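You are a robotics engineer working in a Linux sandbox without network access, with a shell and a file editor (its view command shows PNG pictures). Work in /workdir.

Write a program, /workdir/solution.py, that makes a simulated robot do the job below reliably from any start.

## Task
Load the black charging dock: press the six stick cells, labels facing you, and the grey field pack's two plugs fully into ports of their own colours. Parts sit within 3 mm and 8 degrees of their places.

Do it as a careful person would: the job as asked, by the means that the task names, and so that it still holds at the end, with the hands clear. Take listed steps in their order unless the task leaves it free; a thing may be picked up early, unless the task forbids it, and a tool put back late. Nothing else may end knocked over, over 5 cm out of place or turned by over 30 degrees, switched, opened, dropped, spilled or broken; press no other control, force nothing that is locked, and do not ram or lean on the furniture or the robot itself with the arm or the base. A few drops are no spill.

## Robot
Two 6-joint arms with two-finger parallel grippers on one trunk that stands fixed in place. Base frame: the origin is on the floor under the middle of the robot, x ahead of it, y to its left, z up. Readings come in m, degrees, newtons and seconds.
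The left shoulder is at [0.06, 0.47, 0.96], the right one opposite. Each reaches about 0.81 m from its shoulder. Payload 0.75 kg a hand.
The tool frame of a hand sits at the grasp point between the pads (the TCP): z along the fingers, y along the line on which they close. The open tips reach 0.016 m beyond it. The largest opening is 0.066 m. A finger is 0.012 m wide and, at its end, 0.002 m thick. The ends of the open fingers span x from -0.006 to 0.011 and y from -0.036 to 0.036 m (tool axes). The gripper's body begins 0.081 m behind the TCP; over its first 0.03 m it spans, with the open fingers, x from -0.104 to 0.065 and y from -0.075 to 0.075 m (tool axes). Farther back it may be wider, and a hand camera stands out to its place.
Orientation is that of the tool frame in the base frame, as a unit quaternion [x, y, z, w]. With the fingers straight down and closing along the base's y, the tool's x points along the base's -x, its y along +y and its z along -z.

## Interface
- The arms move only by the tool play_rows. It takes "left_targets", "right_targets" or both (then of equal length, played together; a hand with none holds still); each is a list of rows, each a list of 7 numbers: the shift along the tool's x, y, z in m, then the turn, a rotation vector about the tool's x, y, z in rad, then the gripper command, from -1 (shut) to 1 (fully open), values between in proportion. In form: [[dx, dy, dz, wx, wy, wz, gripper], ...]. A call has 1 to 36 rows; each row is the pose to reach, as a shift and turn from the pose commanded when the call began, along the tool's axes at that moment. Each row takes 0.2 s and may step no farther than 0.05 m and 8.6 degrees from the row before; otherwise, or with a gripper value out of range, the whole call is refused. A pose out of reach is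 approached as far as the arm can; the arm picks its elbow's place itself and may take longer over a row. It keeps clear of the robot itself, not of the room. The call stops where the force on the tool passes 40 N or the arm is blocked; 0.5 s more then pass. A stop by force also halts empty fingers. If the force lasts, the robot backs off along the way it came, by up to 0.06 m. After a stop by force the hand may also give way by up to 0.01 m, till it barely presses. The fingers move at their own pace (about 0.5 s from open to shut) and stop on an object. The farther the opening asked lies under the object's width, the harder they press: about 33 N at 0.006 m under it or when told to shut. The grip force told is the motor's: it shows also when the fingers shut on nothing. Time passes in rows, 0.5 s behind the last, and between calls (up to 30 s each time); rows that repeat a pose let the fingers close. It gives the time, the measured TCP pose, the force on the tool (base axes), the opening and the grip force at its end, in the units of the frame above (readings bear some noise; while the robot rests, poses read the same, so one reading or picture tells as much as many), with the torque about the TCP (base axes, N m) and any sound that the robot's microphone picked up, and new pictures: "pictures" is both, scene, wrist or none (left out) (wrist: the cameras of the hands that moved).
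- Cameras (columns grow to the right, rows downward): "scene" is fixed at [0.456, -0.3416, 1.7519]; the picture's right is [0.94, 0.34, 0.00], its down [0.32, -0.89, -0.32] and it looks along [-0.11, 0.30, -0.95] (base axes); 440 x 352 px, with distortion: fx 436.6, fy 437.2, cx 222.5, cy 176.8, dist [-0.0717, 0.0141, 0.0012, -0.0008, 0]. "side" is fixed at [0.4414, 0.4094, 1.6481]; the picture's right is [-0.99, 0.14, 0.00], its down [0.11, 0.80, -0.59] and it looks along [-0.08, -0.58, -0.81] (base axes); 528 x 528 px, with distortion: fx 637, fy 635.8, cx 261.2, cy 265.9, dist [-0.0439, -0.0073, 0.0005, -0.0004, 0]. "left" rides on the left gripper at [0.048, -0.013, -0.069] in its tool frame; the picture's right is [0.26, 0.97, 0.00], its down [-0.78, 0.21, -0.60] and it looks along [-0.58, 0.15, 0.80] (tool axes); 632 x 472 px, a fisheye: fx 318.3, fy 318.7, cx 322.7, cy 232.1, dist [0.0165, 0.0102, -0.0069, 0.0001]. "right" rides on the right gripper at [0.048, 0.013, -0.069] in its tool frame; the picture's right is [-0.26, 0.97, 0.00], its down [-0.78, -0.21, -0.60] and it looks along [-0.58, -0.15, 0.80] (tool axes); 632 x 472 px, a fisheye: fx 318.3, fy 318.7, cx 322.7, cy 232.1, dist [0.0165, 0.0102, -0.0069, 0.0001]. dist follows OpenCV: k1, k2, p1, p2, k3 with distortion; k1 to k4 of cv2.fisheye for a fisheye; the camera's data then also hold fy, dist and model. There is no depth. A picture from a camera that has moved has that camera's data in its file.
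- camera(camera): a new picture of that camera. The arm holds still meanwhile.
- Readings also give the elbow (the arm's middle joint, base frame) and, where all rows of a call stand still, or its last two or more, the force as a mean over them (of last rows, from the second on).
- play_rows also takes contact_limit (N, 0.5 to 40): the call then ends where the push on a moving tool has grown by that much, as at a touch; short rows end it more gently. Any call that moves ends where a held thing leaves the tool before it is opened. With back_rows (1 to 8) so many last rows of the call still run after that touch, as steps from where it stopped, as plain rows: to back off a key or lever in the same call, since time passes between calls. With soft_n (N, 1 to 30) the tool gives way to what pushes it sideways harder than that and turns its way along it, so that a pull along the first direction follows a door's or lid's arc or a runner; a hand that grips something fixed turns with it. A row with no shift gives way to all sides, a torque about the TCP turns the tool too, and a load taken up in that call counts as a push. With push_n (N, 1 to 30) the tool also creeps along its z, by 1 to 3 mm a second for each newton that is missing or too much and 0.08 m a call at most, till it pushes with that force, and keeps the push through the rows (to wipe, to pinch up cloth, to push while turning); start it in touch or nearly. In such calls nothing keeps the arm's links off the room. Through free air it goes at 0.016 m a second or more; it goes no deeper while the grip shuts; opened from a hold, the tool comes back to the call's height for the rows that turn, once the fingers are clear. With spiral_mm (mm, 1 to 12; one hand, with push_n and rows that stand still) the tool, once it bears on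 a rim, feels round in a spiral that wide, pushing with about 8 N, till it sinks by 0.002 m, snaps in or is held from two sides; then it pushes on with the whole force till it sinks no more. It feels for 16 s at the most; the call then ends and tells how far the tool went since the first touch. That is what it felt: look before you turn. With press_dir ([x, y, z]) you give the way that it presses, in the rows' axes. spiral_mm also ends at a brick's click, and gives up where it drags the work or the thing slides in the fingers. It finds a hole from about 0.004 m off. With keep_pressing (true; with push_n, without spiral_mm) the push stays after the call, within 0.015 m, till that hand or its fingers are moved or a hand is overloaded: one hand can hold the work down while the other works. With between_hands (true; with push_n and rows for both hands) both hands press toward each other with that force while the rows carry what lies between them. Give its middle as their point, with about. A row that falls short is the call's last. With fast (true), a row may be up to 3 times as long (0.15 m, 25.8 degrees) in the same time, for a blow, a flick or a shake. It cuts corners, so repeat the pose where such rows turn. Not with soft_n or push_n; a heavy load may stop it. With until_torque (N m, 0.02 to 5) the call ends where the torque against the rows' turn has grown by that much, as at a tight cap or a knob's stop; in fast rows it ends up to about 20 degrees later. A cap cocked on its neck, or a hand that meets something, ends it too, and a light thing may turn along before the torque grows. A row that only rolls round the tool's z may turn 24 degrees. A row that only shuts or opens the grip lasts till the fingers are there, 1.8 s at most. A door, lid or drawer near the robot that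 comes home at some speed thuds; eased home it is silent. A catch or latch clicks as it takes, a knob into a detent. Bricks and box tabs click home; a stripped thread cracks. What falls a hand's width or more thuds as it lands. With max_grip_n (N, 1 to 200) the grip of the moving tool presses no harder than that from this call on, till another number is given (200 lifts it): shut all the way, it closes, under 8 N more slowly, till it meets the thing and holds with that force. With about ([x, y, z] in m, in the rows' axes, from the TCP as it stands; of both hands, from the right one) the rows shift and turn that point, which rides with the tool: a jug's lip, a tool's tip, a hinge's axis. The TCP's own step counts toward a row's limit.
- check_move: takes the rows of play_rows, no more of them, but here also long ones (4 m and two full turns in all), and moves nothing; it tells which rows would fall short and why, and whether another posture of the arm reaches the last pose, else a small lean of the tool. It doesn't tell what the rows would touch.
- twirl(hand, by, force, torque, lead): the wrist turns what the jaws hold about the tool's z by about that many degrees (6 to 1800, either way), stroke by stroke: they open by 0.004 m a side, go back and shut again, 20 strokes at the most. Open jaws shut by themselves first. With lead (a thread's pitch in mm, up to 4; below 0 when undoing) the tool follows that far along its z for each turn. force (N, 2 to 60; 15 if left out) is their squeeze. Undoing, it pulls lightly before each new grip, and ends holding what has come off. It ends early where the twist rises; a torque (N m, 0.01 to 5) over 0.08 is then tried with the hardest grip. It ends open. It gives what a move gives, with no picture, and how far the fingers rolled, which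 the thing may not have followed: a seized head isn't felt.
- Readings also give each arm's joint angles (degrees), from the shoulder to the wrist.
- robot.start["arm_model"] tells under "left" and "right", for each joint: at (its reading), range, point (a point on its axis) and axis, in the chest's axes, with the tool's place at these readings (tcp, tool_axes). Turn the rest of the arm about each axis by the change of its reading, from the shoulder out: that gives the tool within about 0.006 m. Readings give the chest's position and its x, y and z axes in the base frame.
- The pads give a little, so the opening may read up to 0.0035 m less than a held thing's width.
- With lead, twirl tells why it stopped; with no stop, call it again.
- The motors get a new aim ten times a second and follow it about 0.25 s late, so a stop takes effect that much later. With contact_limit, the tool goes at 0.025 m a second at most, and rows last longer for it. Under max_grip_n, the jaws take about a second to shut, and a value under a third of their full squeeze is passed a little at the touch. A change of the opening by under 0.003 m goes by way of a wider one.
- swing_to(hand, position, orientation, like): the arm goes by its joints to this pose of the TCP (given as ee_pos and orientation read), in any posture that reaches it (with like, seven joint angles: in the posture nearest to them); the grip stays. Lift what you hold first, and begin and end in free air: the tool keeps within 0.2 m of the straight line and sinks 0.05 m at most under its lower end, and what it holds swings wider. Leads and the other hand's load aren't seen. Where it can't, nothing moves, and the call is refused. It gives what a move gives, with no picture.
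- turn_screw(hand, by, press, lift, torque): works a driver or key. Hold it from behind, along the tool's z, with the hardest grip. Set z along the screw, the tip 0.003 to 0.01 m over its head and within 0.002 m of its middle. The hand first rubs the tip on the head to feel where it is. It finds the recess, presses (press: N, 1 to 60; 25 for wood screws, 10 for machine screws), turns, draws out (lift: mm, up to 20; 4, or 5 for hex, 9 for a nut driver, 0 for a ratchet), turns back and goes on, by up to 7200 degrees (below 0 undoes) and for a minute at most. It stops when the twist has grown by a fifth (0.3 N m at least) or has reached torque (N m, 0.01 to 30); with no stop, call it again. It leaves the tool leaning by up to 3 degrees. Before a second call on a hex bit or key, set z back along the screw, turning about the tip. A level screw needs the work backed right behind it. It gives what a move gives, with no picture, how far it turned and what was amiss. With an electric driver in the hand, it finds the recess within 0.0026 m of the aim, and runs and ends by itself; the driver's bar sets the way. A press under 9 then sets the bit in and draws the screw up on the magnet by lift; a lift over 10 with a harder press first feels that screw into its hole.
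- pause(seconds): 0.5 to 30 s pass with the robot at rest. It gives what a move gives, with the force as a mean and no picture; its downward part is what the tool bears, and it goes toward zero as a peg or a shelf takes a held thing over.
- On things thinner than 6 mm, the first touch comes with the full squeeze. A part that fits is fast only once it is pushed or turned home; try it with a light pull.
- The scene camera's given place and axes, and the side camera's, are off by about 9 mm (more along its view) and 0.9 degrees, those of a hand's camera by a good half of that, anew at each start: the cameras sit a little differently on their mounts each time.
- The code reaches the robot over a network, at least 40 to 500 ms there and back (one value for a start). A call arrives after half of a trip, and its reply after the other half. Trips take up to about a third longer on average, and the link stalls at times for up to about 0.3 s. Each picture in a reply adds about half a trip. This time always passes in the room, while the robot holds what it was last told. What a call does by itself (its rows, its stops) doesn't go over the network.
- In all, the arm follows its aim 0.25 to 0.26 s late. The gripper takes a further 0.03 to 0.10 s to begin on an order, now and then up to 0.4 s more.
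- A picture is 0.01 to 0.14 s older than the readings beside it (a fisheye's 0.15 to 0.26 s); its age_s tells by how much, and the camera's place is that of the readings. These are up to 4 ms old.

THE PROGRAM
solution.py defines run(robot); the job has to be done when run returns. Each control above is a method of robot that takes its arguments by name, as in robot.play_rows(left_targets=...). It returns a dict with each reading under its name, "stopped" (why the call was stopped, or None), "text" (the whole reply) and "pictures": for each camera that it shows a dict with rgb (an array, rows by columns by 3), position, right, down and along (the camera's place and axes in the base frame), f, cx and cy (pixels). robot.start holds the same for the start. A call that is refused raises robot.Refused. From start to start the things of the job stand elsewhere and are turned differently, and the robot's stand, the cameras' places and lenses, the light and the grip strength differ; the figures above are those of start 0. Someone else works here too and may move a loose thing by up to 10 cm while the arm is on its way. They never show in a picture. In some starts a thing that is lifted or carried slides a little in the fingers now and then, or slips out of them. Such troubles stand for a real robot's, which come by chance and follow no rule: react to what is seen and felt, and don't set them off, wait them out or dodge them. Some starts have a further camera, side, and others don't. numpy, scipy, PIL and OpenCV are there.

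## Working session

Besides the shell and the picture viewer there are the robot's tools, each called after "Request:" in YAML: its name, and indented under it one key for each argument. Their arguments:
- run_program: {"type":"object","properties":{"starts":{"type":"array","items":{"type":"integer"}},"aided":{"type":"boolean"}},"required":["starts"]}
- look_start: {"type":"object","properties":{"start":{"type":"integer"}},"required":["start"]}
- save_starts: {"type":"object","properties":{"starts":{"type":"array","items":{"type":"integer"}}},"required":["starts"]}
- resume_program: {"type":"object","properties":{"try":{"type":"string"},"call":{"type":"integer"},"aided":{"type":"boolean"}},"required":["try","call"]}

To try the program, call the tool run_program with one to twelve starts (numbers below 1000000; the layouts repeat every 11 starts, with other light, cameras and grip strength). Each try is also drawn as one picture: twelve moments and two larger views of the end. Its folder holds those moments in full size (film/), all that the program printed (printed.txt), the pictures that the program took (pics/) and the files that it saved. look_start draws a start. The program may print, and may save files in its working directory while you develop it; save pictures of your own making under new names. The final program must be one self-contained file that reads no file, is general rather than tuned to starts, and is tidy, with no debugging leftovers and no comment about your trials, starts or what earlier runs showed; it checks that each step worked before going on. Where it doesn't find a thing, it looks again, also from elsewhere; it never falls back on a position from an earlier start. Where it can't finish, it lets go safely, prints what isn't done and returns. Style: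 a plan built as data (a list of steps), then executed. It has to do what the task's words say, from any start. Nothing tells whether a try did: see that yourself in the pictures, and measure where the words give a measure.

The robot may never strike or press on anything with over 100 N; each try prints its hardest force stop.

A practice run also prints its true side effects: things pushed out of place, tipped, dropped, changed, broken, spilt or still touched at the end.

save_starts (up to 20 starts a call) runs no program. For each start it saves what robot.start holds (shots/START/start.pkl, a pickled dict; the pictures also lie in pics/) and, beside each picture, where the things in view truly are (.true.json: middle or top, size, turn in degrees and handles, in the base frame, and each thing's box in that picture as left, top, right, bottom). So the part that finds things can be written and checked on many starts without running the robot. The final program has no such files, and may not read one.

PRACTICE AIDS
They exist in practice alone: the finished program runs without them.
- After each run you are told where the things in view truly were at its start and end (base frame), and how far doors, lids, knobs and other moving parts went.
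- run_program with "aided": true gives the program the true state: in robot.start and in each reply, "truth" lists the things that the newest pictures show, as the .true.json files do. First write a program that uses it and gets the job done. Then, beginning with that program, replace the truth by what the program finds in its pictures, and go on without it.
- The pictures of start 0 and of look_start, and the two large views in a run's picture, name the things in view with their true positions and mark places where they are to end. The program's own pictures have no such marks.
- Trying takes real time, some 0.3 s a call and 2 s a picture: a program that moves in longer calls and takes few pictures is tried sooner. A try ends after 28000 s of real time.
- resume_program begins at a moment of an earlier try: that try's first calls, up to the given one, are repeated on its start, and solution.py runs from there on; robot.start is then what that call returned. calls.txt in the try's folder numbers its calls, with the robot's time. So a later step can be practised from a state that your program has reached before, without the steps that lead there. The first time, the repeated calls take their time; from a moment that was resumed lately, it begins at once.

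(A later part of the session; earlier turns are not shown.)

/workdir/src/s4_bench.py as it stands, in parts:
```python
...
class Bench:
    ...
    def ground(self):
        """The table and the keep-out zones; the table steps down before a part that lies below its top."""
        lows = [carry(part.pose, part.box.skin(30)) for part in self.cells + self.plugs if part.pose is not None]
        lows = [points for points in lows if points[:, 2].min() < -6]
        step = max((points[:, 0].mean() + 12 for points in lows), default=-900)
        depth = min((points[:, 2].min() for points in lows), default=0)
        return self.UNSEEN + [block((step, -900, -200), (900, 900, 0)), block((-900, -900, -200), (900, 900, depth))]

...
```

```bash
cd /workdir && cat src/s8*.py dev/x4.py dev/hooks.py dev/pt.py dev/sv.py dev/fv.py dev/lib.py mk.sh; ls runs | tail -30
```

```text
# ---------------------------------------------------------------- taking and inserting

SHOULDER = np.radians([0, 1, 0, 0, 0, 0])


def confirm(bench, part, hand):
    """See that a part is still where it was, and refine its pose."""
    view = bench.look(hand)
    spread = (0.02, 0.02, 0.04, 0.6, 0.6, 0.4) if part.site and part.kind in HUE else (0.06, 0.06, 0.08, 1.5, 1.5, 0.7)
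    pose, share = bench.refit(part, [view], part.pose, spread)
    print('    confirm', round(share, 2), untwist(inverse(part.pose) @ pose))
    if share < 0.42:
        part.lose(part.pose)
        raise Setback(f'the {part.name} is not where it was')
    part.pose = pose


def check_load(bench, hand):
    if not bench.look(hand).holds:
        raise Setback(f'the {hand.part.name} is not seen in the hand')


def take(bench, part, hand, grasp):
    """Grasp a part and lift it clear."""
    hand.opening = grasp.width + WIDE
    bench.travel(hand, part.pose @ grasp.tool @ shift(0, 0, -BACK_OFF))
    confirm(bench, part, hand)
    hand.glide([part.pose @ grasp.tool @ shift(0, 0, -12)])
    if part.site is None:
        confirm(bench, part, hand)
    tool = part.pose @ grasp.tool
    hand.glide([shift(0, 0, 2) @ tool])
    hand.play([hand.aim + SHOULDER * np.degrees(hand.steer(grasp.pad, carry(tool, grasp.pad), 2))] * 2)
    print('    grasp error', untwist(inverse(tool) @ hand.tool())[3:])
    hand.grip(0)
    print('    width', hand.width)
    if not grasp.width - 3.5 < hand.width < grasp.width + 2:
        hand.grip(grasp.width + WIDE)
        hand.glide([hand.tool() @ shift(0, 0, -BACK_OFF)])
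        part.lose(part.pose)
        raise Setback(f'the fingers missed the {part.name}')
    rise = 15 + (part.site.clear if part.site else 15)
    hand.part, hand.pad, part.site = part, grasp.pad, None
    part.grasp = inverse(hand.tool() @ hand.mount()) @ part.pose
    hand.glide([shift(0, 0, rise) @ hand.tool()])
    check_load(bench, hand)


def can_insert(bench, hand, seat):
    """Whether the hand has reach and room at a seat, holding its part as it does."""
    tool = hand.carrying_to(seat)
    return all(hand.slack(pose) > 5 and bench.clearance(hand, pose, hand.width + 2) > 0.3
               for pose in (tool, shift(0, 0, 30) @ tool))


def height_over(hand, seat):
    return carry(inverse(seat), hand.load()[:3, 3])[2]


def aim_nose(bench, hand, site, seat, offset):
    """Set the held part's nose on the mouth of a hole, with no more than a light touch."""
    for _ in range(3):
        grasp, mouth = hand.part.grasp, hand.joints(hand.carrying_to(seat @ shift(0, 0, site.catch)))
        floor = hand.tool(mouth)[2, 3] - site.catch + site.clear
        hand.go([hand.raised(mouth, floor + 14)] * 2 + [hand.raised(mouth, floor + 3.5)], 5.0)
        check_load(bench, hand)
        if np.linalg.norm((hand.part.grasp - grasp)[:3, 3]) < 2.5:
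            break
    nose = carry(hand.mount() @ hand.part.grasp, (0, 0, 0))
    ahead = unit((hand.tool()[:3, 2] - hand.tool()[:3, 0]) * (1, 1, 0))
    way = np.degrees(hand.steer(nose, carry(seat, (0, 0, site.catch)) + offset * ahead))
    hand.play([hand.aim + SHOULDER * (way + 0.75)] * 3, 1.5)
    print('    enter', carry(inverse(seat), hand.load()[:3, 3]), site.catch, np.degrees(hand.q - hand.aim))


def press(hand, site, seat):
    """Push the held part down to its seat, keeping the hand over the hole; False if it bears on the rim."""
    for _ in range(30):
        height, push = height_over(hand, seat), np.degrees(hand.aim - hand.q)[1]
        if hand.heard or height < (1.0 if site.on_rack else -1.0) or push > 6:
            break
        if height > site.catch - 1.5 and push > 0.8:
            return False
        upright = hand.joints(hand.carrying_to(seat @ shift(0, 0, height)))
        hand.play([hand.aim + 0.3 * SHOULDER + 0.4 * (upright - hand.q) * (SHOULDER == 0)])
        print('    press', carry(inverse(seat), hand.load()[:3, 3]), np.degrees(hand.q - hand.aim))
    return True


def let_go(hand, seat):
    """Ease the push, stand the held part upright, open the fingers and draw back."""
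    part = hand.part
    hand.play([hand.q - hand.SAG + 0.8 * SHOULDER] * 2)
    pinch = carry(inverse(hand.mount() @ part.grasp), hand.pad)
    hand.steer(hand.pad, carry(seat, pinch), 2)
    hand.grip(hand.width + NARROW + 0.5)
    hand.part, part.grasp, part.pose = None, None, seat
    hand.glide([hand.tool() @ shift(0, 0, -BACK_OFF)])


def insert(bench, hand, site, turn):
    """Carry the held part to a site, press it home, let go and see that it sits there."""
    part, seat = hand.part, bench.seat(site, turn)
    for _ in range(3):
        if not can_insert(bench, hand, seat):
            raise Setback(f'the {part.name} lies badly in the hand')
        grasp = part.grasp
        bench.travel(hand, hand.carrying_to(seat @ shift(0, 0, site.clear + 22)))
        check_load(bench, hand)
        if np.linalg.norm((part.grasp - grasp)[:3, 3]) < 2.5:
            break
    for offset in (0, 0, 0.6, -0.6, 1.2, -1.2, 0, 1.8, -1.8):
        seat = bench.seat(site, turn)
        aim_nose(bench, hand, site, seat, offset)
        if press(hand, site, seat):
            break
    else:
        hand.go([hand.raised(hand.q, hand.tool()[2, 3] + 20)])
        raise Setback(f'the {part.name} found no way into {site.name}')
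    snapped = hand.heard
    let_go(hand, seat)
    part.pose, share = bench.refit(part, [bench.look(hand)], seat, (0.04, 0.04, 0.04, 0.4, 0.4, 2), pivot=4)
    height = (part.pose - seat)[2, 3]
    print('    seated', part.name, site.name, snapped, round(share, 2), untwist(inverse(seat) @ part.pose)[3:], round(lean_of(part.pose), 1))
    if share < 0.4 or height > (2.0 if snapped or site.on_rack else 1.0):
        part.lose(seat)
        raise Setback(f'the {part.name} does not sit in {site.name}')
    part.site, part.turn = site, turn


def lay_down(bench, hand):
    """Put the held part down on a free piece of the table."""
    part, body = hand.part, hand.part.box.moved(hand.mount() @ hand.part.grasp).skin(10)
    near = hand.load()[:2, 3] if part in bench.plugs else (-185, 80)
    places = sorted(grid((-190, -95, -70), range(-60, 331, 30)), key=lambda place: np.linalg.norm(place - near))
    for place, tilt, heading in itertools.product(places, (10, 30), (0, -45, 45, -90, 90)):
        pose = tilted(heading, tilt)
        points = carry(pose, np.vstack([body, hand_points(round(hand.width))]))
        pose[:3, 3] = *place - carry(pose, body).mean(0)[:2], 3 - points[:, 2].min()
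        if hand.slack(pose) > 10 and gaps(points + pose[:3, 3], bench.boxes() + bench.UNSEEN).min() > 15:
            bench.travel(hand, shift(0, 0, 30) @ pose)
            hand.glide([pose])
            break
    let_fall(hand)


def let_fall(hand):
    hand.grip(hand.width + WIDE)
    hand.part.lose(hand.load())
    hand.part = None
    hand.go([hand.raised(hand.q, 130)])


def free_hand(bench, hand):
    """After a setback, bring a held part to any site that it can still reach, or else put it down."""
    if hand.part and hand.width < 3.5:
        let_fall(hand)
    if hand.part:
        spots = [spot for spot in bench.free_spots(hand.part) if can_insert(bench, hand, bench.seat(*spot))]
        for spot in spots[:1] + spots[1:][-1:]:
            try:
                return insert(bench, hand, *spot)
            except Setback as setback:
                print(f'Setback: {setback}.')
                if not hand.part or hand.width < 3.5:
                    return free_hand(bench, hand)
        lay_down(bench, hand)


def load(bench, parts):
    """Dock these parts, planning anew after each setback."""
    for _ in range(8 + len(parts)):
        for part in parts:
            if part.pose is None:
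                seek(bench, part)
        wanted = [part for part in parts if part.pose is not None and not part.docked()]
        moves = Planner(bench, wanted).solve() if wanted else []
        if not moves:
            break
        for move in moves:
            t = move.grasp.tool
            print('MOVE', move.part.name, move.hand.name, 'side', move.grasp.side, 'tilt', round(180 - lean_of(t)), move.grasp.pad[2], move.site.name, move.turn)
        for move in moves:
            try:
                DEV['tag'] = move.site.name; print('== ', move.part.name, move.site.name, 'call', DEV['n'])
                take(bench, move.part, move.hand, move.grasp)
                insert(bench, move.hand, move.site, move.turn)
            except Setback as setback:
                print(f'Setback: {setback}.')
                move.part.failures.append((move.hand, move.grasp.side))
                free_hand(bench, move.hand)
                break


def run(robot):
    import os
    if 'arm_model' in robot.start and robot.start['time_s'] < 1:
        bench = Bench(robot)
        find_dock(bench)
        for hand in bench.hands:
            survey(bench, hand)
        read_ports(bench); read_rack(bench)
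        print([s.name for s in bench.sites], [(c.kind, c.turn) for c in bench.cells])
        load(bench, bench.cells)
        checkpoint(bench)
    else:
        bench = restore(robot)
    DEV['tag'] = 'plugs'
    load(bench, bench.plugs)
    for h in bench.hands[::-1]: bench.park(h)
    print('DONE', [p.name for p in bench.cells + bench.plugs if not p.docked()])


# ================= development hooks (not part of the final program)
import pickle, time as _time
np.set_printoptions(precision=2, suppress=True, linewidth=200)
DEV = dict(views=[], moves=[], n=0, tag='')
import builtins as _b
_LOG = []
def print(*a, **k):
    line = ' '.join(str(x) for x in a); _LOG.append(line)
    if line[:1] not in ' =' and not line.startswith(('MOVE', 'plan', 'fingers', '[')): _b.print(line)
def _pack(view):
    return dict(png=cv2.imencode('.png', view.image[..., :3].astype(np.uint8))[1], lens=view.lens, pose=view.pose.copy(),
                mask=cv2.imencode('.png', view.mask)[1], q=getattr(view, 'q', None))
_lock = Bench.lock
def _lock_hook(self, hand, view):
    ok = _lock(self, hand, view)
    r = view.result
    e = dict(_pack(view), tag=DEV['tag'], hand=hand.name, ok=ok, call=getattr(view, 'call', -1), width=hand.width, mount=hand.mount(), state=self.calibration.state.copy(),
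             items=[(t.edges.astype(np.float32), t.place(r.state)) for t in view.targets], aim=hand.aim.copy(), rack=self.rack())
    s = ''
    if hasattr(view, 'load'):
        e['load'] = view.load[0].astype(np.float32), view.load[1]
        s = f' load {view.load[2].hits}/{view.load[2].sought} {np.degrees(view.load[2].state[:3])}{view.load[2].state[3:]} at {untwist(view.pose @ view.load[1])[3:]}'
    print(f'  [v{len(DEV["views"])} c{e["call"]}] {hand.name} lock {ok} {r.hits.sum()}/{r.sought.sum()} {np.degrees(r.state[:3])}{r.state[3:6]}' + s)
    DEV['views'].append(e)
    return ok
Bench.lock = _lock_hook
_picture = Hand.picture
def _picture_hook(self):
    v = _picture(self); v.call = DEV['n']; return v
Hand.picture = _picture_hook
_play = Hand.play
def _play_hook(self, aims, pace=28.0, **o):
    q0, a0 = self.q.copy(), self.aim.copy()
    ok = _play(self, aims, pace, **o)
    DEV['moves'].append(dict(hand=self.name, q0=q0, aim0=a0, q=self.q.copy(), aim=self.aim.copy(), way=self.way.copy(), tag=DEV['tag'], ok=ok, n=DEV['n'], in_step=self.in_step))
    return ok
Hand.play = _play_hook
class _Robot:
    def __init__(s, robot): s._r = robot
    def __getattr__(s, k):
        a = getattr(s._r, k)
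        if not callable(a) or k == 'Refused': return a
        def call(**kw):
            DEV['n'] += 1
            r = a(**kw)
            extra = [l for l in r['text'].split('\n') if not l.startswith(('time_s', 'left', 'right', 'chest', 'taken', 'truth', 'pictures'))] if k != 'camera' else []
            if r.get('stopped') or extra: print(f'  !! c{DEV["n"]} {k}', r.get('stopped'), [x[:200] for x in extra])
            if r.get('truth'): DEV['truth'] = r['truth']; DEV.setdefault('truths', []).append((DEV['n'], r['truth']))
            return r
        return call
_run = run
def run(robot):
    t = _time.process_time()
    try:
        _run(_Robot(robot))
    finally:
        print('calls', DEV['n'], 'views', len(DEV['views']), 'cpu', round(_time.process_time() - t))
        pickle.dump(DEV, open('log.pkl', 'wb')); open('dev.txt', 'w').write('\n'.join(_LOG) + '\n')
def checkpoint(bench):
    d = dict(state=bench.calibration.state, cov=bench.calibration.covariance, sites=[tuple(s) for s in bench.sites], start=bench.robot.start,
             cells=[(c.kind, c.pose, c.site and c.site.name, c.turn) for c in bench.cells], busy=bench.busy and bench.busy.name,
             hands=[{k: getattr(h, k) for k in ('q', 'aim', 'way', 'looked', 'opening', 'in_step', 'width')} for h in bench.hands], n=DEV['n'])
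    d['start'] = {k: v for k, v in d['start'].items() if k != 'pictures'}
    pickle.dump(d, open('ck.pkl', 'wb')); print('checkpoint at call', DEV['n'])
def restore(robot):
    import glob
    ds = [pickle.load(open(f, 'rb')) for f in glob.glob('/workdir/runs/*/ck.pkl')]
    def miss(d):
        return sum(np.abs(Linkage(d['start']['arm_model'][n], np.array(d['start']['chest position'])).pose(h['q'])[:3, 3] - np.array(robot.start[n + '_ee_pos']) * 1000).sum() for n, h in zip(('right', 'left'), d['hands']))
    d = min(ds, key=miss); print('restored', round(miss(d), 2))
    class R: start = d['start']
    bench = Bench(R); bench.robot = robot; bench.rack_found = True; DEV['n'] = d['n']
    bench.calibration.state, bench.calibration.covariance, bench.sites = d['state'], d['cov'], [Site(*s) for s in d['sites'] if s[3][0] in HUE] + PLUG_SITES
    bench.cells = [Part(k, p, next((s for s in bench.sites if s.name == n), None), t) for k, p, n, t in d['cells']]
    for h, v in zip(bench.hands, d['hands']):
        h.robot = robot; h.__dict__.update(v)
        if h.name == d['busy']: bench.busy = h
    return bench
"""offline planner test from the logged plug poses"""
exec(open('/workdir/dev/lp.py').read().split("\nif __name__")[0])
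P={(r,k):(pose,pack) for f in ('1','7') for r,k,pose,pack in pickle.load(open(f'v/lp_{f}.pkl','rb'))}
def show(ms): print('  ',[f"{m.part.kind[0]} {m.hand.name[0]} s{m.grasp.side} t{round(180-lean_of(m.grasp.tool))} d{m.grasp.pad[2]:.0f}>{m.site.name[4:15]},{m.turn}" for m in ms])
for n in map(int,sys.argv[1:]):
    D,b,V,T=setup(f'009_start{n}'); b.cells=[]; t0=time.time(); print('layout',n)
    for i,c in enumerate('blue red red blue blue red'.split()): b.sites.append(Site(f'the {c} port {i+1}',False,(0,i*24.,DECK-6.4),(c,),(0,),6.4,6.4))
    for i,(c,t) in enumerate(zip('red blue blue red red blue'.split(),(0,90,0,180,90,0))):
        s=Site(f'the slot {i+1}',True,(0,i*32.,4),tuple(HUE),(t%180,t%180+180),19.3,12.3); b.sites.append(s); b.cells.append(Part(c,b.seat(s,t),s,t))
    ms=Planner(b,b.cells).solve(); show(ms); print(round(time.time()-t0))
    for m in ms: m.part.site,m.part.turn,m.part.pose=m.site,m.turn,b.seat(m.site,m.turn)
    for p in b.plugs: p.pose,b.pack=P[f'009_start{n}',p.kind]
    show(Planner(b,b.plugs).solve())
"""sv.py RUN cols scale idx[:x0,y0,x1,y1]... -> v/a.png  (idx suffix r = raw)"""
exec(open('/workdir/dev/lib.py').read())
def unpack(e):
    v=View(dict(e['lens'],rgb=cv2.imdecode(e['png'],1))); v.pose=e['pose']; v.mask=cv2.imdecode(e['mask'],0); v.q=e['q']; return v
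def loadrun(r): return pickle.load(open(glob.glob(f'/workdir/runs/{r}*/log.pkl')[0] if not os.path.exists(r) else r+'/log.pkl','rb'))
if __name__=='__main__':
    D=loadrun(sys.argv[1]); ims=[];lab=[]
    for a in sys.argv[4:]:
        t=a.split(':'); raw=t[0].endswith('r'); i=int(t[0].rstrip('r')); e=D['views'][i]; v=unpack(e); crop=tuple(map(int,t[1].split(','))) if len(t)>1 else None
        it=[] if raw else e['items']
        im=overlay(v,[(np.vstack([moved_edges(T,E.astype(float)) for E,T in it]),np.eye(4))] if it else [],float(sys.argv[3]),crop,.75,not raw)
        if 'load' in e and not raw:
            v.mask=v.rim; i2=overlay(v,[(e['load'][0][:0],np.eye(4)),(e['load'][0].astype(float),e['load'][1])],float(sys.argv[3]),crop,.75); m=(i2==(255,0,255)).all(2); im[m]=(0,255,255)
        ims.append(im); lab.append(f"{i} {e['hand']} {e['tag']}")
    mont(ims,int(sys.argv[2]),'/workdir/v/a.png',lab)
exec(open('/workdir/dev/sv.py').read().split("\nif __name__")[0])
ims=[];lab=[];C={}
for a in sys.argv[3:]:
    r,idx=a.split(':'); D=loadrun(r)
    for i in idx.split(','):
        e=D['views'][int(i)]; ims.append(overlay(unpack(e),[],float(sys.argv[2]),None,.85)[::-1,::-1].copy()); lab.append(f"{r} {i} {e['hand']} {e['tag']}")
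mont(ims,int(sys.argv[1]),'/workdir/v/a.png',lab)
import sys,glob,pickle,json,os
sys.path.insert(0,'/workdir')
from mont import mont
def _src(upto=99):
    return [f for f in sorted(glob.glob('/workdir/src/s*.py'))]
for _f in _src(): exec(compile(open(_f).read(),_f,'exec'))
np.set_printoptions(precision=2,suppress=True,linewidth=200)
def bgr(v): return np.ascontiguousarray(np.clip(v.image[...,2::-1],0,255).astype(np.uint8))
def overlay(view,items,sc=1,crop=None,gamma=1.0,mask=False):
    im=bgr(view)
    if gamma!=1: im=(255*(im/255.)**gamma).astype(np.uint8)
    x0,y0,x1,y1=crop or (0,0,im.shape[1],im.shape[0])
    if mask: cv2.drawContours(im,cv2.findContours(view.mask,cv2.RETR_LIST,1)[0],-1,(255,0,255),1)
    im=cv2.getRectSubPix(im,(x1-x0,y1-y0),((x0+x1-1)/2,(y0+y1-1)/2))
    im=cv2.resize(im,None,fx=sc,fy=sc,interpolation=cv2.INTER_CUBIC)
    for k,(edges,pose) in enumerate(items):
        _,px,_=view.visible(edges,pose)
        for p in px: cv2.circle(im,tuple(np.round((p-(x0,y0)+.5)*sc-.5).astype(int)),1 if sc>1.5 else 0,((0,255,0),(255,0,255),(0,255,255))[k%3],-1)
    return im
def around(view,P,r):
    c=view.pixels(P); return (int(c[0]-r),int(c[1]-r),int(c[0]+r),int(c[1]+r))
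#!/bin/sh
# mk.sh [experiment file] : development build
cd /workdir; cat src/s*.py $1 dev/hooks.py > solution.py; python3 -c "import solution"
002_start2
003_start0
004_start0
005_start12
005_start2
005_start4
005_start7
006_start4
007_start1
007_start3
008_start0
008_start1
008_start2
008_start5
009_start1
009_start2
009_start4
009_start6
009_start7
009_start8
009_start9
```

```bash
cd /workdir && sed -i 's/points\[:, 0\].mean() + 12 for points in lows/points[:, 0].mean() + 28 for points in lows/' src/s4_bench.py && timeout 500 python3 dev/pt.py 2 8 2>&1 | tail; ./mk.sh dev/x4.py && echo ok
```

```text
   ['r r s0 t45 d7>red port 3,0', 'b l s270 t40 d7>blue port 4,0', 'b l s270 t45 d7>blue port 5,0', 'r l s270 t45 d7>red port 6,0', 'r l s90 t40 d7>slot 5,270', 'r r s90 t40 d7>red port 2,0', 'b r s90 t30 d7>blue port 1,0']
33
plan 3 5.36
   ['y l s270 t55 d15>yellow port,0', 'w l s90 t40 d10>white port,180']
layout 8
plan 165 8.13
   ['r r s0 t45 d7>red port 6,0', 'b r s90 t30 d7>blue port 5,0', 'b r s90 t40 d7>blue port 4,0', 'r r s90 t30 d7>red port 3,0', 'r r s90 t30 d7>red port 2,0', 'b r s90 t30 d7>blue port 1,0']
34
plan 5 6.08
   ['y r s180 t45 d10>wide spare ,180', 'w r s0 t40 d10>white port,0', 'y r s270 t0 d10>yellow port,0']
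ok
```

Request:
run_program:
  starts: [0,2,8]
  aided: true

```text
start 0: the program crashed; ended at 1882 s after 815 calls; force stops 2, the hardest at 40 N; side effects: none; picture: runs/010_start0/film.png
truly, at the start (base frame, m): stick cell middle [0.435, -0.094, 0.906], turned 90.0 degrees; stick cell middle [0.435, -0.03, 0.906], turned -90.0 degrees; stick cell middle [0.435, -0.126, 0.906], turned -90.0 degrees; stick cell middle [0.435, -0.19, 0.906], turned -90.0 degrees; stick cell middle [0.435, -0.062, 0.906], turned 0.0 degrees; stick cell middle [0.435, -0.158, 0.906], turned 0.0 degrees; field pack plug middle [0.474, 0.064, 0.882], turned -28.0 degrees; balance plug middle [0.473, 0.097, 0.879], turned -31.0 degrees; balance lead middle [0.447, 0.116, 0.888]; field pack lead middle [0.487, 0.078, 0.897]; spinner middle [0.51, -0.395, 0.998], turned -90.0 degrees; cracked airscrew middle [0.51, -0.395, 0.971], turned -65.0 degrees; field pack middle [0.564, 0.13, 0.882], turned -170.0 degrees; nut driver middle [0.655, -0.08, 0.877], turned 180.0 degrees
truly, at the end (base frame, m): stick cell middle [0.571, -0.152, 0.92], turned -87.0 degrees; stick cell middle [0.571, -0.176, 0.92], turned -94.0 degrees; stick cell middle [0.571, -0.081, 0.92], turned -84.0 degrees; stick cell middle [0.572, -0.057, 0.92], turned -88.0 degrees; stick cell middle [0.571, -0.127, 0.92], turned -89.0 degrees; stick cell middle [0.378, -0.089, 0.871], turned -79.0 degrees; field pack plug middle [0.571, -0.026, 0.908], turned -91.0 degrees; balance plug middle [0.439, -0.048, 0.901], turned -95.0 degrees; white battery minus lead middle [0.659, 0.283, 0.872]; flight battery middle [0.658, 0.379, 0.883], turned -91.0 degrees; white battery plus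 lead middle [0.666, 0.283, 0.872]; white battery plug middle [0.657, 0.21, 0.872], turned 179.0 degrees; spinner middle [0.51, -0.395, 0.998], turned -90.0 degrees; cracked airscrew middle [0.51, -0.395, 0.971], turned -65.0 degrees; tape measure hook middle [0.617, 0.534, 0.881], slid to -0.0 (shut 0.0, open 0.05); orange battery minus lead middle [0.729, 0.323, 0.872]
truly, parts that move: rear left motor turns from 0 (shut) to 360 (open) degrees: -0 at the start, -0 to -0 on the way, -0 at the end; pitch stick turns from 0 (shut) to 27 (open) degrees: -0 at the start, -0 to -0 on the way, -0 at the end; roll gimbal turns from 0 (shut) to 25 (open) degrees: 0 at the start, 0 to 0 on the way, 0 at the end; tape measure hook slides from 0 (shut) to 50 (open) mm: -0 at the start, -0 to -0 on the way, -0 at the end
Setback: the blue cell lies badly in the hand.
Setback: the blue cell lies badly in the hand.
Setback: the blue cell is not where it was.
Setback: the blue cell is not seen in the hand.
Setback: the blue cell is not seen in the hand.
Setback: the blue cell is not seen in the hand.
checkpoint at call 582
Setback: the yellow plug found no way into the wide spare slot.
Setback: the white plug is not where it was.
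calls 815 views 156 cpu 236
Traceback (most recent call last):
  File "solution.py", line 1684, in run
    _run(_Robot(robot))
    ~~~~^^^^^^^^^^^^^^^
  File "solution.py", line 1625, in run
    load(bench, bench.plugs)
    ~~~~^^^^^^^^^^^^^^^^^^^^
  File "solution.py", line 1591, in load
    seek(bench, part)
    ~~~~^^^^^^^^^^^^^
  File "solution.py", line 1298, in seek
    views = glances(bench, middle, SEARCH_SIGHTS)
  File "solution.py", line 1271, in glances
    views = [glance(bench, target, *sight) for sight in sights]
             ~~~~~~^^^^^^^^^^^^^^^^^^^^^^^
  File "solution.py", line 1164, in glance
    return bench.look(hand)
           ~~~~~~~~~~^^^^^^
  File "solution.py", line 993, in look
    view.locked = self.lock(hand, view)
                  ~~~~~~~~~^^^^^^^^^^^^
  File "solution.py", line 1644, in _lock_hook
    ok = _lock(self, hand, view)
  File "solution.py", line 911, in lock
    result = max([result] + [track(targets, mean, spread, np.r_[untwist(inverse(guess) @ pose), mean[6:]],
                             ~~~~~^^^^^^^^^^^^^^^^^^^^^^^^^^^^^^^^^^^^^^^^^^^^^^^^^^^^^^^^^^^^^^^^^^^^^^^^
  File "solution.py", line 398, in track
    starts = [start] + search(targets, start, spread if roam is None else roam, count)
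                       ~~~~~~^^^^^^^^^^^^^^^^^^^^^^^^^^^^^^^^^^^^^^^^^^^^^^^^^^^^^^^^^
  File "solution.py", line 360, in search
    spots = pixels[rows] + np.moveaxis(slopes[rows] @ trials.T, -1, 0)
                                       ~~~~~~~~~~~~~^~~~~~~~~~
ValueError: matmul: Input operand 1 has a mismatch in its core dimension 0, with gufunc signature (n?,k),(k,m?)->(n?,m?) (size 2 is different from 10)

start 2: the program ran to its end; ended at 2063 s after 810 calls; force stops 1, the hardest at 40 N; side effects: none; picture: runs/010_start2/film.png
truly, at the start (base frame, m): stick cell middle [0.335, 0.006, 0.906], turned 90.0 degrees; stick cell middle [0.335, 0.07, 0.906], turned -90.0 degrees; stick cell middle [0.335, -0.026, 0.906], turned -90.0 degrees; stick cell middle [0.335, -0.09, 0.906], turned -90.0 degrees; stick cell middle [0.335, 0.038, 0.906], turned 0.0 degrees; stick cell middle [0.335, -0.058, 0.906], turned 0.0 degrees; field pack plug middle [0.216, 0.1, 0.862], turned 79.0 degrees; balance plug middle [0.377, 0.163, 0.879], turned -135.0 degrees; field pack lead middle [0.32, 0.135, 0.889]; balance lead middle [0.36, 0.172, 0.889]; spinner middle [0.41, -0.295, 0.998], turned -90.0 degrees; cracked airscrew middle [0.41, -0.295, 0.971], turned -65.0 degrees; field pack middle [0.466, 0.217, 0.882], turned -150.0 degrees; nut driver middle [0.555, 0.02, 0.877], turned 180.0 degrees; speed controller board middle [0.59, -0.11, 0.882], turned -90.0 degrees; flight battery middle [0.615, 0.091, 0.883], turned 91.0 degrees
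truly, at the end (base frame, m): stick cell middle [0.47, -0.052, 0.92], turned -83.0 degrees; stick cell middle [0.471, -0.004, 0.92], turned -92.0 degrees; stick cell middle [0.472, -0.075, 0.921], turned -90.0 degrees; stick cell middle [0.472, -0.028, 0.92], turned -89.0 degrees; stick cell middle [0.471, 0.043, 0.92], turned -93.0 degrees; stick cell middle [0.472, 0.02, 0.92], turned -93.0 degrees; field pack plug middle [0.345, 0.088, 0.898], turned -43.0 degrees; balance plug middle [0.387, 0.161, 0.872], turned 172.0 degrees; spinner middle [0.41, -0.295, 0.998], turned -90.0 degrees; cracked airscrew middle [0.41, -0.295, 0.971], turned -65.0 degrees; new airscrew middle [0.4, -0.43, 0.89], turned 0.0 degrees; scrap tray middle [0.405, -0.527, 0.88], turned -90.0 degrees; balance lead middle [0.366, 0.161, 0.876]; field pack middle [0.468, 0.205, 0.882], turned -142.0 degrees; flight battery middle [0.558, 0.479, 0.883], turned -91.0 degrees; white battery minus lead middle [0.559, 0.383, 0.872]
truly, parts that move: pitch stick turns from 0 (shut) to 27 (open) degrees: -0 at the start, -0 to -0 on the way, -0 at the end
checkpoint at call 406
Setback: the fingers missed the white plug.
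Setback: the yellow plug is not where it was.
Setback: the yellow plug does not sit in the wide spare slot.
Setback: the yellow plug found no way into the yellow port.
Setback: the yellow plug is not where it was.
Setback: the yellow plug is not where it was.
DONE ['yellow plug', 'white plug']
calls 810 views 168 cpu 278

start 8: the program ran to its end; ended at 1307 s after 450 calls; force stops 0; side effects: none; picture: runs/010_start8/film.png
truly, at the start (base frame, m): stick cell middle [0.335, -0.144, 0.906], turned 90.0 degrees; stick cell middle [0.335, -0.08, 0.906], turned -90.0 degrees; stick cell middle [0.335, -0.176, 0.906], turned -90.0 degrees; stick cell middle [0.335, -0.24, 0.906], turned -90.0 degrees; stick cell middle [0.335, -0.112, 0.906], turned 0.0 degrees; stick cell middle [0.335, -0.208, 0.906], turned 0.0 degrees; field pack plug middle [0.402, -0.021, 0.882], turned -173.0 degrees; balance plug middle [0.269, -0.032, 0.88], turned -121.0 degrees; spinner middle [0.41, -0.445, 0.998], turned -90.0 degrees; cracked airscrew middle [0.41, -0.445, 0.971], turned -65.0 degrees; tape measure middle [0.504, 0.504, 0.881], turned -114.0 degrees; plywood strip middle [0.452, 0.567, 0.877], turned -117.0 degrees; tape measure hook middle [0.517, 0.484, 0.881], slid to -0.0 (shut 0.0, open 0.05); masking tape roll middle [0.555, 0.572, 0.884], turned -90.0 degrees; rear left propeller nut middle [0.298, 0.67, 0.908], turned -90.0 degrees; rear left propeller middle [0.31, 0.675, 0.901], turned -90.0 degrees
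truly, at the end (base frame, m): stick cell middle [0.471, -0.202, 0.92], turned -92.0 degrees; stick cell middle [0.471, -0.226, 0.92], turned -92.0 degrees; stick cell middle [0.472, -0.153, 0.92], turned -92.0 degrees; stick cell middle [0.472, -0.106, 0.92], turned -90.0 degrees; stick cell middle [0.471, -0.178, 0.92], turned -92.0 degrees; stick cell middle [0.471, -0.13, 0.92], turned -92.0 degrees; field pack plug middle [0.39, -0.036, 0.876], turned 167.0 degrees; balance plug middle [0.471, -0.046, 0.897], turned 91.0 degrees; spinner middle [0.41, -0.445, 0.998], turned -90.0 degrees; cracked airscrew middle [0.41, -0.445, 0.971], turned -65.0 degrees; new airscrew middle [0.4, -0.58, 0.89], turned 0.0 degrees; plywood strip middle [0.452, 0.567, 0.877], turned -117.0 degrees; rear left motor middle [0.298, 0.67, 0.889], turned to -0.0 degrees (shut 0.0, open 360.0); tape measure middle [0.504, 0.504, 0.881], turned -114.0 degrees; tape measure hook middle [0.517, 0.484, 0.881], slid to -0.0 (shut 0.0, open 0.05); brass wool ball middle [0.57, -0.44, 0.888], turned -90.0 degrees
truly, parts that move: tape measure hook slides from 0 (shut) to 50 (open) mm: -0 at the start, -0 to -0 on the way, -0 at the end; rear left motor turns from 0 (shut) to 360 (open) degrees: -0 at the start, -0 to -0 on the way, -0 at the end; pitch stick turns from 0 (shut) to 27 (open) degrees: -0 at the start, -0 to -0 on the way, -0 at the end; roll gimbal turns from 0 (shut) to 25 (open) degrees: 0 at the start, 0 to 0 on the way, 0 at the end
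checkpoint at call 204
Setback: the yellow plug is not where it was.
Setback: the yellow plug is not where it was.
Setback: the yellow plug is not where it was.
Setback: the yellow plug is not where it was.
DONE ['yellow plug']
calls 450 views 106 cpu 209
```

```bash
cd /workdir && cut -c1-200 runs/010_start8/dev.txt | sed -n '/checkpoint/,$p' | head -150
```

```text
checkpoint at call 204
  [v42 c207] right lock True 93/93 [-0.11  0.18  0.04][-0.48  0.99 -1.4 ]
  [v43 c211] left lock True 226/233 [-0.12 -0.03  0.07][1.38 0.58 0.46]
  [v44 c214] right lock True 203/207 [0.02 0.02 0.04][ 0.12  0.3  -0.59]
  [v45 c217] right lock True 62/63 [-0.14 -0.02  0.27][0.37 1.02 0.03]
    pack 0.19823876 [-89.   216.     0.     3.07] [-85.16 211.97  -0.02   3.03] 0.1366906474820144
    pack 0.4766759 [-23.   270.     0.     1.95] [-22.88 264.21   0.31   1.82] 0.8645833333333334
    pack 0.2975071 [-11.   150.     0.     1.47] [-12.1  152.67   0.5    1.59] 0.215
    pack 0.22258468 [-101.  201.    0.    3.] [-86.99 203.46   0.1    2.99] 0.1482758620689655
    axes [0.78 0.68 0.67 0.63 0.62] [-73.91 203.25  11.39] [-0.04  0.49  0.87]
    fit [0.62, 0.6, 0.66, 0.43, 0.52]
    seek yellow plug 0.71 [-67.9  197.67   0.3 ]
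  [v46 c219] right lock True 68/72 [0.22 0.06 0.01][ 0.09  0.38 -0.99]
  [v47 c222] right lock True 104/121 [-0.04  0.1   0.02][ 0.59 -0.07 -0.34]
  [v48 c226] left lock True 144/155 [-0.09 -0.2   0.01][ 1.35 -1.82 -0.22]
    axes [0.78 0.77 0.76 0.74 0.73] [-66.93 202.34   8.31] [0.03 0.67 0.74]
    fit [0.6, 0.59, 0.59, 0.55, 0.31]
    study yellow plug 0.62 0.04
  [v49 c228] left lock True 178/192 [-0.03 -0.04  0.06][ 0.38 -0.73  1.01]
  [v50 c230] left lock True 98/114 [0.07 0.   0.08][ 0.05 -1.2   0.41]
    axes [0.83 0.79 0.76 0.76 0.75] [-57.76 208.14  -8.69] [ 0.8   0.53 -0.29]
    fit [0.43, 0.56, 0.35, 0.58, 0.35]
    study yellow plug 0.65 0.09
  [v51 c232] left lock True 154/164 [-0.02  0.06  0.11][ 0.44  0.09 -0.17]
  [v52 c235] left lock True 228/233 [0.03 0.02 0.06][ 0.77 -0.15  0.11]
  [v53 c238] right lock True 206/209 [-0.08  0.06  0.07][ 0.23  0.42 -0.42]
  [v54 c241] right lock True 56/59 [-0.05 -0.01  0.12][ 0.11  0.25 -0.12]
    pack 0.4754959 [-23.   264.     0.     1.82] [-22.78 264.32   0.28   1.81] 0.863013698630137
    pack 0.47200212 [-26.   273.     0.     1.95] [-22.78 264.32   0.28   1.81] 0.8595890410958904
    pack 0.309343 [-14.  150.    0.    1.4] [-14.09 149.51   0.25   1.22] 0.17717717717717718
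    pack 0.2181016 [-101.  198.    0.    3.] [-87.65 199.51   0.4    2.89] 0.14285714285714285
    axes [0.86 0.6  0.49 0.47 0.46] [-204.92  191.05   25.67] [ 0.25 -0.32  0.92]
    fit [0.62]
    seek white plug 0.61 [-200.64  195.44    0.58]
  [v55 c244] right lock True 36/36 [-0.08  0.03 -0.03][-0.01  0.34  0.06]
  [v56 c247] right lock True 55/57 [-0.05 -0.02 -0.03][0.35 0.37 0.29]
  [v57 c250] right lock True 49/50 [0.07 0.11 0.1 ][ 0.32  0.22 -0.38]
    axes [0.93 0.78 0.69 0.59 0.59] [-204.56  190.71   23.77] [ 0.15 -0.37  0.92]
    fit [0.77, 0.76, 0.4]
    study white plug 0.76 0.0
plan 5 6.22
MOVE yellow plug right side 180 tilt 45 10.0 the wide spare slot 180
MOVE white plug right side 0 tilt 30 10.0 the white port 0
MOVE yellow plug right side 270 tilt 0 10.0 the yellow port 0
==  yellow plug the wide spare slot call 250
  [v58 c252] right lock True 74/90 [0.03 0.05 0.06][ 0.17 -0.24  0.22]
    confirm 0.8 [-0.26 -0.    0.07  1.71  0.76  0.98]
  [v59 c254] right lock True 64/83 [ 0.1  -0.02  0.1 ][-0.35 -0.59 -0.14]
    confirm 0.07 [ 0.03  0.01  0.01 -0.48 -1.75 -0.12]
Setback: the yellow plug is not where it was.
  [v60 c256] right lock True 183/211 [-0.02 -0.03 -0.06][-0.13  0.01  0.34]
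  [v61 c260] left lock True 182/191 [-0.02  0.05 -0.02][ 0.3  -0.51  0.86]
  [v62 c264] right lock True 207/223 [-0.05 -0.05  0.07][ 0.05 -0.16  0.32]
  [v63 c267] right lock True 166/168 [-0.03  0.06  0.13][-0.07  1.59 -0.78]
    pack 0.33578002 [-26.   150.     0.     1.61] [-24.2  150.85   0.04   1.56] 0.17766497461928935
    pack 0.45140865 [-23.   264.     0.     1.82] [-22.56 264.28  -0.06   1.82] 0.8430034129692833
    pack 0.28002346 [-50.   231.     0.     1.75] [-43.95 241.58  -0.09   1.78] 0.21864951768488747
    pack 0.276982 [-26.   273.     0.     1.95] [-22.56 264.28  -0.05   1.82] 0.8430034129692833
    axes [0.98 0.97 0.9  0.84 0.82] [-82.02 206.57  16.25] [0.42 0.29 0.86]
    fit [0.81, 0.82, 0.82, 0.81, 0.81]
    seek yellow plug 0.89 [-80.8  204.08   2.46]
  [v64 c269] right lock True 126/128 [ 0.08  0.05 -0.03][ 0.16 -0.15 -0.42]
  [v65 c274] left lock True 134/139 [ 0.14 -0.06 -0.  ][ 0.58 -1.02  0.37]
  [v66 c278] right lock True 112/129 [-0.02  0.08  0.03][ 0.51 -0.34  0.03]
    axes [0.83 0.82 0.78 0.78 0.76] [-77.46 207.31  11.2 ] [0.52 0.41 0.75]
    fit [0.71, 0.68, 0.33, 0.48, 0.7]
    study yellow plug 0.74 0.04
  [v67 c282] left lock True 178/190 [-0.   -0.05 -0.  ][ 0.04 -0.56  0.62]
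  [v68 c284] left lock True 120/131 [ 0.18 -0.   -0.05][ 0.03 -0.52 -0.26]
    axes [1.   0.99 0.88 0.88 0.86] [-82.47 206.88  14.95] [0.37 0.32 0.87]
    fit [0.78, 0.78, 0.79, 0.77, 0.79]
    study yellow plug 0.87 0.1
plan 5 6.85
MOVE white plug right side 0 tilt 30 10.0 the white port 0
MOVE yellow plug right side 90 tilt 35 15.0 the wide spare slot 0
MOVE yellow plug right side 0 tilt 55 10.0 the yellow port 0
==  white plug the white port call 284
  [v69 c289] right lock True 35/41 [0.06 0.15 0.06][ 0.46 -0.08 -0.23]
    confirm 0.66 [ 0.    0.03 -0.05 -0.47 -0.06 -0.11]
  [v70 c291] right lock True 26/36 [-0.06  0.1  -0.05][-0.01  0.85 -0.29]
    confirm 0.7 [ 0.01 -0.01  0.03  0.06  0.08  0.08]
    grasp error [-0.64 -0.57 -0.21]
    width 14.1
  [v71 c298] right lock True 18/23 [0.01 0.06 0.12][ 0.39 -0.18 -0.12] load [28]/[46] [-0.53  0.19  0.02][-0.31  0.16 -0.83] at [-200.47  193.     28.52]
  [v72 c301] right lock True 121/124 [0.08 0.1  0.15][ 0.52 -0.11 -0.38] load [37]/[46] [ 0.46  0.09 -0.16][ 0.4   0.07 -0.2 ] at [ -1.34 182.31  43.27]
  [v73 c303] right lock True 86/97 [ 0.01  0.08 -0.03][ 0.18 -0.5  -0.11] load [31]/[46] [0.07 0.19 0.31][ 0.21  0.14 -0.55] at [ -0.11 179.56  25.76]
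    enter [-0.01  2.52  7.35] 6.8 [ 0.28 -0.23  0.24  0.21 -0.07  0.19]
    press [0.38 2.44 7.35] [ 0.38 -0.49  0.16 -0.1  -0.18  0.37]
    press [0.66 2.18 7.04] [ 0.44 -0.87  0.35 -0.4  -0.6   0.34]
  [v74 c312] right lock True 92/104 [ 0.   -0.01 -0.01][ 0.03  0.13 -0.29] load [29]/[47] [-0.04  0.93 -0.03][ 0.24  0.07 -0.17] at [  0.33 179.57  28.46]
    enter [0.93 0.64 7.8 ] 6.8 [ 0.01 -0.28  0.2   0.08 -0.    0.02]
    press [1.37 0.69 7.68] [-0.04 -0.59  0.1   0.04 -0.12 -0.26]
    press [1.74 0.84 7.47] [-0.08 -0.88  0.02 -0.04 -0.3  -0.36]
  [v75 c321] right lock True 90/96 [ 0.   -0.07  0.08][ 0.07 -0.05  0.1 ] load [34]/[49] [-1.25 -0.04 -0.14][ 0.84  0.36 -0.39] at [ -2.1  182.24  26.08]
    enter [2.78 0.46 8.02] 6.8 [ 0.11 -0.36  0.31  0.01 -0.47 -0.03]
    press [ 2.44 -0.35  8.14] [ 0.15 -0.41  0.48 -0.46 -0.57  0.04]
    press [ 2.2  -0.39  8.06] [ 0.06 -0.67  0.81 -0.53 -1.05 -0.05]
    press [ 1.7  -0.6   8.09] [ 0.07 -0.62  0.48 -0.6  -0.66  0.08]
    press [ 1.42 -0.47  8.  ] [ 0.06 -0.87  0.51 -0.72 -0.72  0.16]
  [v76 c332] right lock True 96/102 [-0.03  0.08 -0.  ][ 0.26  0.14 -0.31] load [32]/[49] [ 0.17  0.32 -0.28][ 0.08  0.05 -0.19] at [ -2.24 180.82  26.2 ]
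    enter [ 2.27 -0.22  8.75] 6.8 [ 0.09 -0.32  0.17  0.12  0.1  -0.2 ]
    press [2.38 0.05 8.65] [ 0.15 -0.62  0.03 -0.34  0.09 -0.28]
    press [2.87 0.66 8.34] [ 0.23 -0.86 -0.11 -0.9  -0.06  0.02]
  [v77 c341] right lock True 89/101 [ 0.04  0.04 -0.05][-0.11 -0.55  0.16] load [36]/[50] [ 0.4   2.02 -0.81][ 0.2  -0.25  0.23] at [  0.33 179.56  26.95]
    enter [2.12 0.9  7.73] 6.8 [ 0.04 -0.36  0.24  0.05 -0.07 -0.18]
    press [2.7  1.14 7.52] [-0.01 -0.45 -0.69  0.14  0.54 -0.57]
    press [3.44 1.46 7.28] [-0.03 -0.98 -0.8  -0.23  0.2  -0.68]
  [v78 c350] right lock True 101/108 [0.   0.01 0.12][ 0.3   0.39 -0.35] load [31]/[50] [-0.41 -1.07  0.42][-0.45 -0.12  0.71] at [  1.02 182.22  28.79]
    enter [-1.45  0.21  5.99] 6.8 [-0.01 -0.5   0.52 -0.09 -0.64 -0.24]
    press [-1.47  0.19  5.51] [ 0.13 -0.36  0.37 -0.29 -0.31  0.21]
    press [-1.38  0.31  5.51] [ 0.25 -0.61  0.57 -0.56 -0.43  0.34]
  !! c358 play_rows None ['heard: snap']
    press [-1.49  0.36  2.17] [ 0.26 -0.31  0.18 -0.24 -0.07  0.17]
  [v79 c364] right lock True 110/120 [0.04 0.12 0.03][ 0.31 -0.35 -0.15]
    seated white plug the white port True 0.61 [-0.07  0.17  0.77] 0.4
==  yellow plug the wide spare slot call 364
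  [v80 c366] right lock True 74/91 [ 0.   -0.07 -0.17][-0.3  -0.25  0.16]
    confirm 0.06 [ 0.01  0.   -0.    2.86 -0.77 -0.07]
Setback: the yellow plug is not where it was.
  [v81 c368] right lock True 105/125 [-0.03 -0.04 -0.02][-0.14  0.03 -0.11]
  [v82 c372] left lock True 162/174 [0.   0.09 0.1 ][ 0.55 -0.35  0.65]
  [v83 c376] right lock True 179/195 [-0.04 -0.05  0.1 ][ 0.15 -0.09  0.2 ]
  [v84 c379] right lock True 134/134 [ 0.    0.13 -0.01][ 0.    0.66 -0.22]
    pack 0.2964772 [-17.   165.     0.     1.05] [-17.17 161.81  -0.69   1.04] 0.21993127147766323
    pack 0.4518394 [-23.   264.     0.     1.82] [-22.73 264.36   0.15   1.81] 0.8912280701754386
    pack 0.2891884 [  1.   150.     0.     0.56] [ -0.17 160.55  -0.23   0.64] 0.22878228782287824
    pack 0.26979122 [-56.   177.     0.     0.28] [-46.75 167.91  -0.19   0.24] 0.17994100294985252
    axes [0.76 0.66 0.65 0.61 0.59] [-78.82 206.04  11.4 ] [-0.02  0.44  0.9 ]
    fit [0.65, 0.62, 0.66, 0.52, 0.7]
    seek yellow plug 0.7 [-73.94 204.12   0.97]
  [v85 c381] right lock True 106/110 [0.09 0.04 0.  ][ 0.13  0.09 -0.68]
  [v86 c386] left lock True 125/141 [ 0.05  0.02 -0.07][ 0.43 -1.02  0.51]
  [v87 c390] right lock True 113/118 [ 0.03 -0.01  0.09][ 0.44 -0.59  0.12]
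    axes [0.81 0.75 0.73 0.72 0.7 ] [-77.32 206.82   9.76] [-0.02  0.61  0.79]
    fit [0.5, 0.42, 0.33, 0.46, 0.37]
    study yellow plug 0.59 0.07
  [v88 c393] right lock True 91/99 [0.04 0.03 0.03][ 0.03  0.34 -0.44]
  [v89 c395] right lock True 125/134 [-0.04  0.08 -0.08][ 0.25 -0.27 -0.15]
    axes [0.76 0.74 0.69 0.67 0.67] [-76.99 206.02   7.84] [0.03 0.62 0.78]
    fit [0.58, 0.58, 0.59, 0.34, 0.41]
    study yellow plug 0.67 0.09
plan 4 5.42
MOVE yellow plug right side 180 tilt 25 10.0 the wide spare slot 0
MOVE yellow plug right side 0 tilt 55 10.0 the yellow port 0
==  yellow plug the wide spare slot call 395
  [v90 c397] right lock True 35/48 [ 0.05 -0.01  0.16][-0.   -0.59  0.19]
    confirm 0.08 [-0.08  0.03  0.01  0.09 -0.33  0.03]
Setback: the yellow plug is not where it was.
  [v91 c399] right lock True 163/195 [-0.04 -0.03 -0.04][-0.12 -0.    0.11]
  [v92 c403] left lock True 164/174 [-0.05  0.04  0.03][ 0.26 -0.15  0.38]
```

```bash
cd /workdir && python3 dev/fv.py 3 0.8 010_start8:46,47,48,58,59,66,80,90,95 && cp v/a.png v/b.png && ls runs/010_start8 runs/010_start8/film
```

```text
runs/010_start8:
calls.txt
ck.pkl
dev.txt
film
film.png
log.pkl
pics
printed.txt
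solution.py

runs/010_start8/film:
00_0s.png
01_42s.png
02_81s.png
03_169s.png
04_224s.png
05_310s.png
06_389s.png
07_553s.png
08_701s.png
09_981s.png
10_1156s.png
11_1307s.png
```

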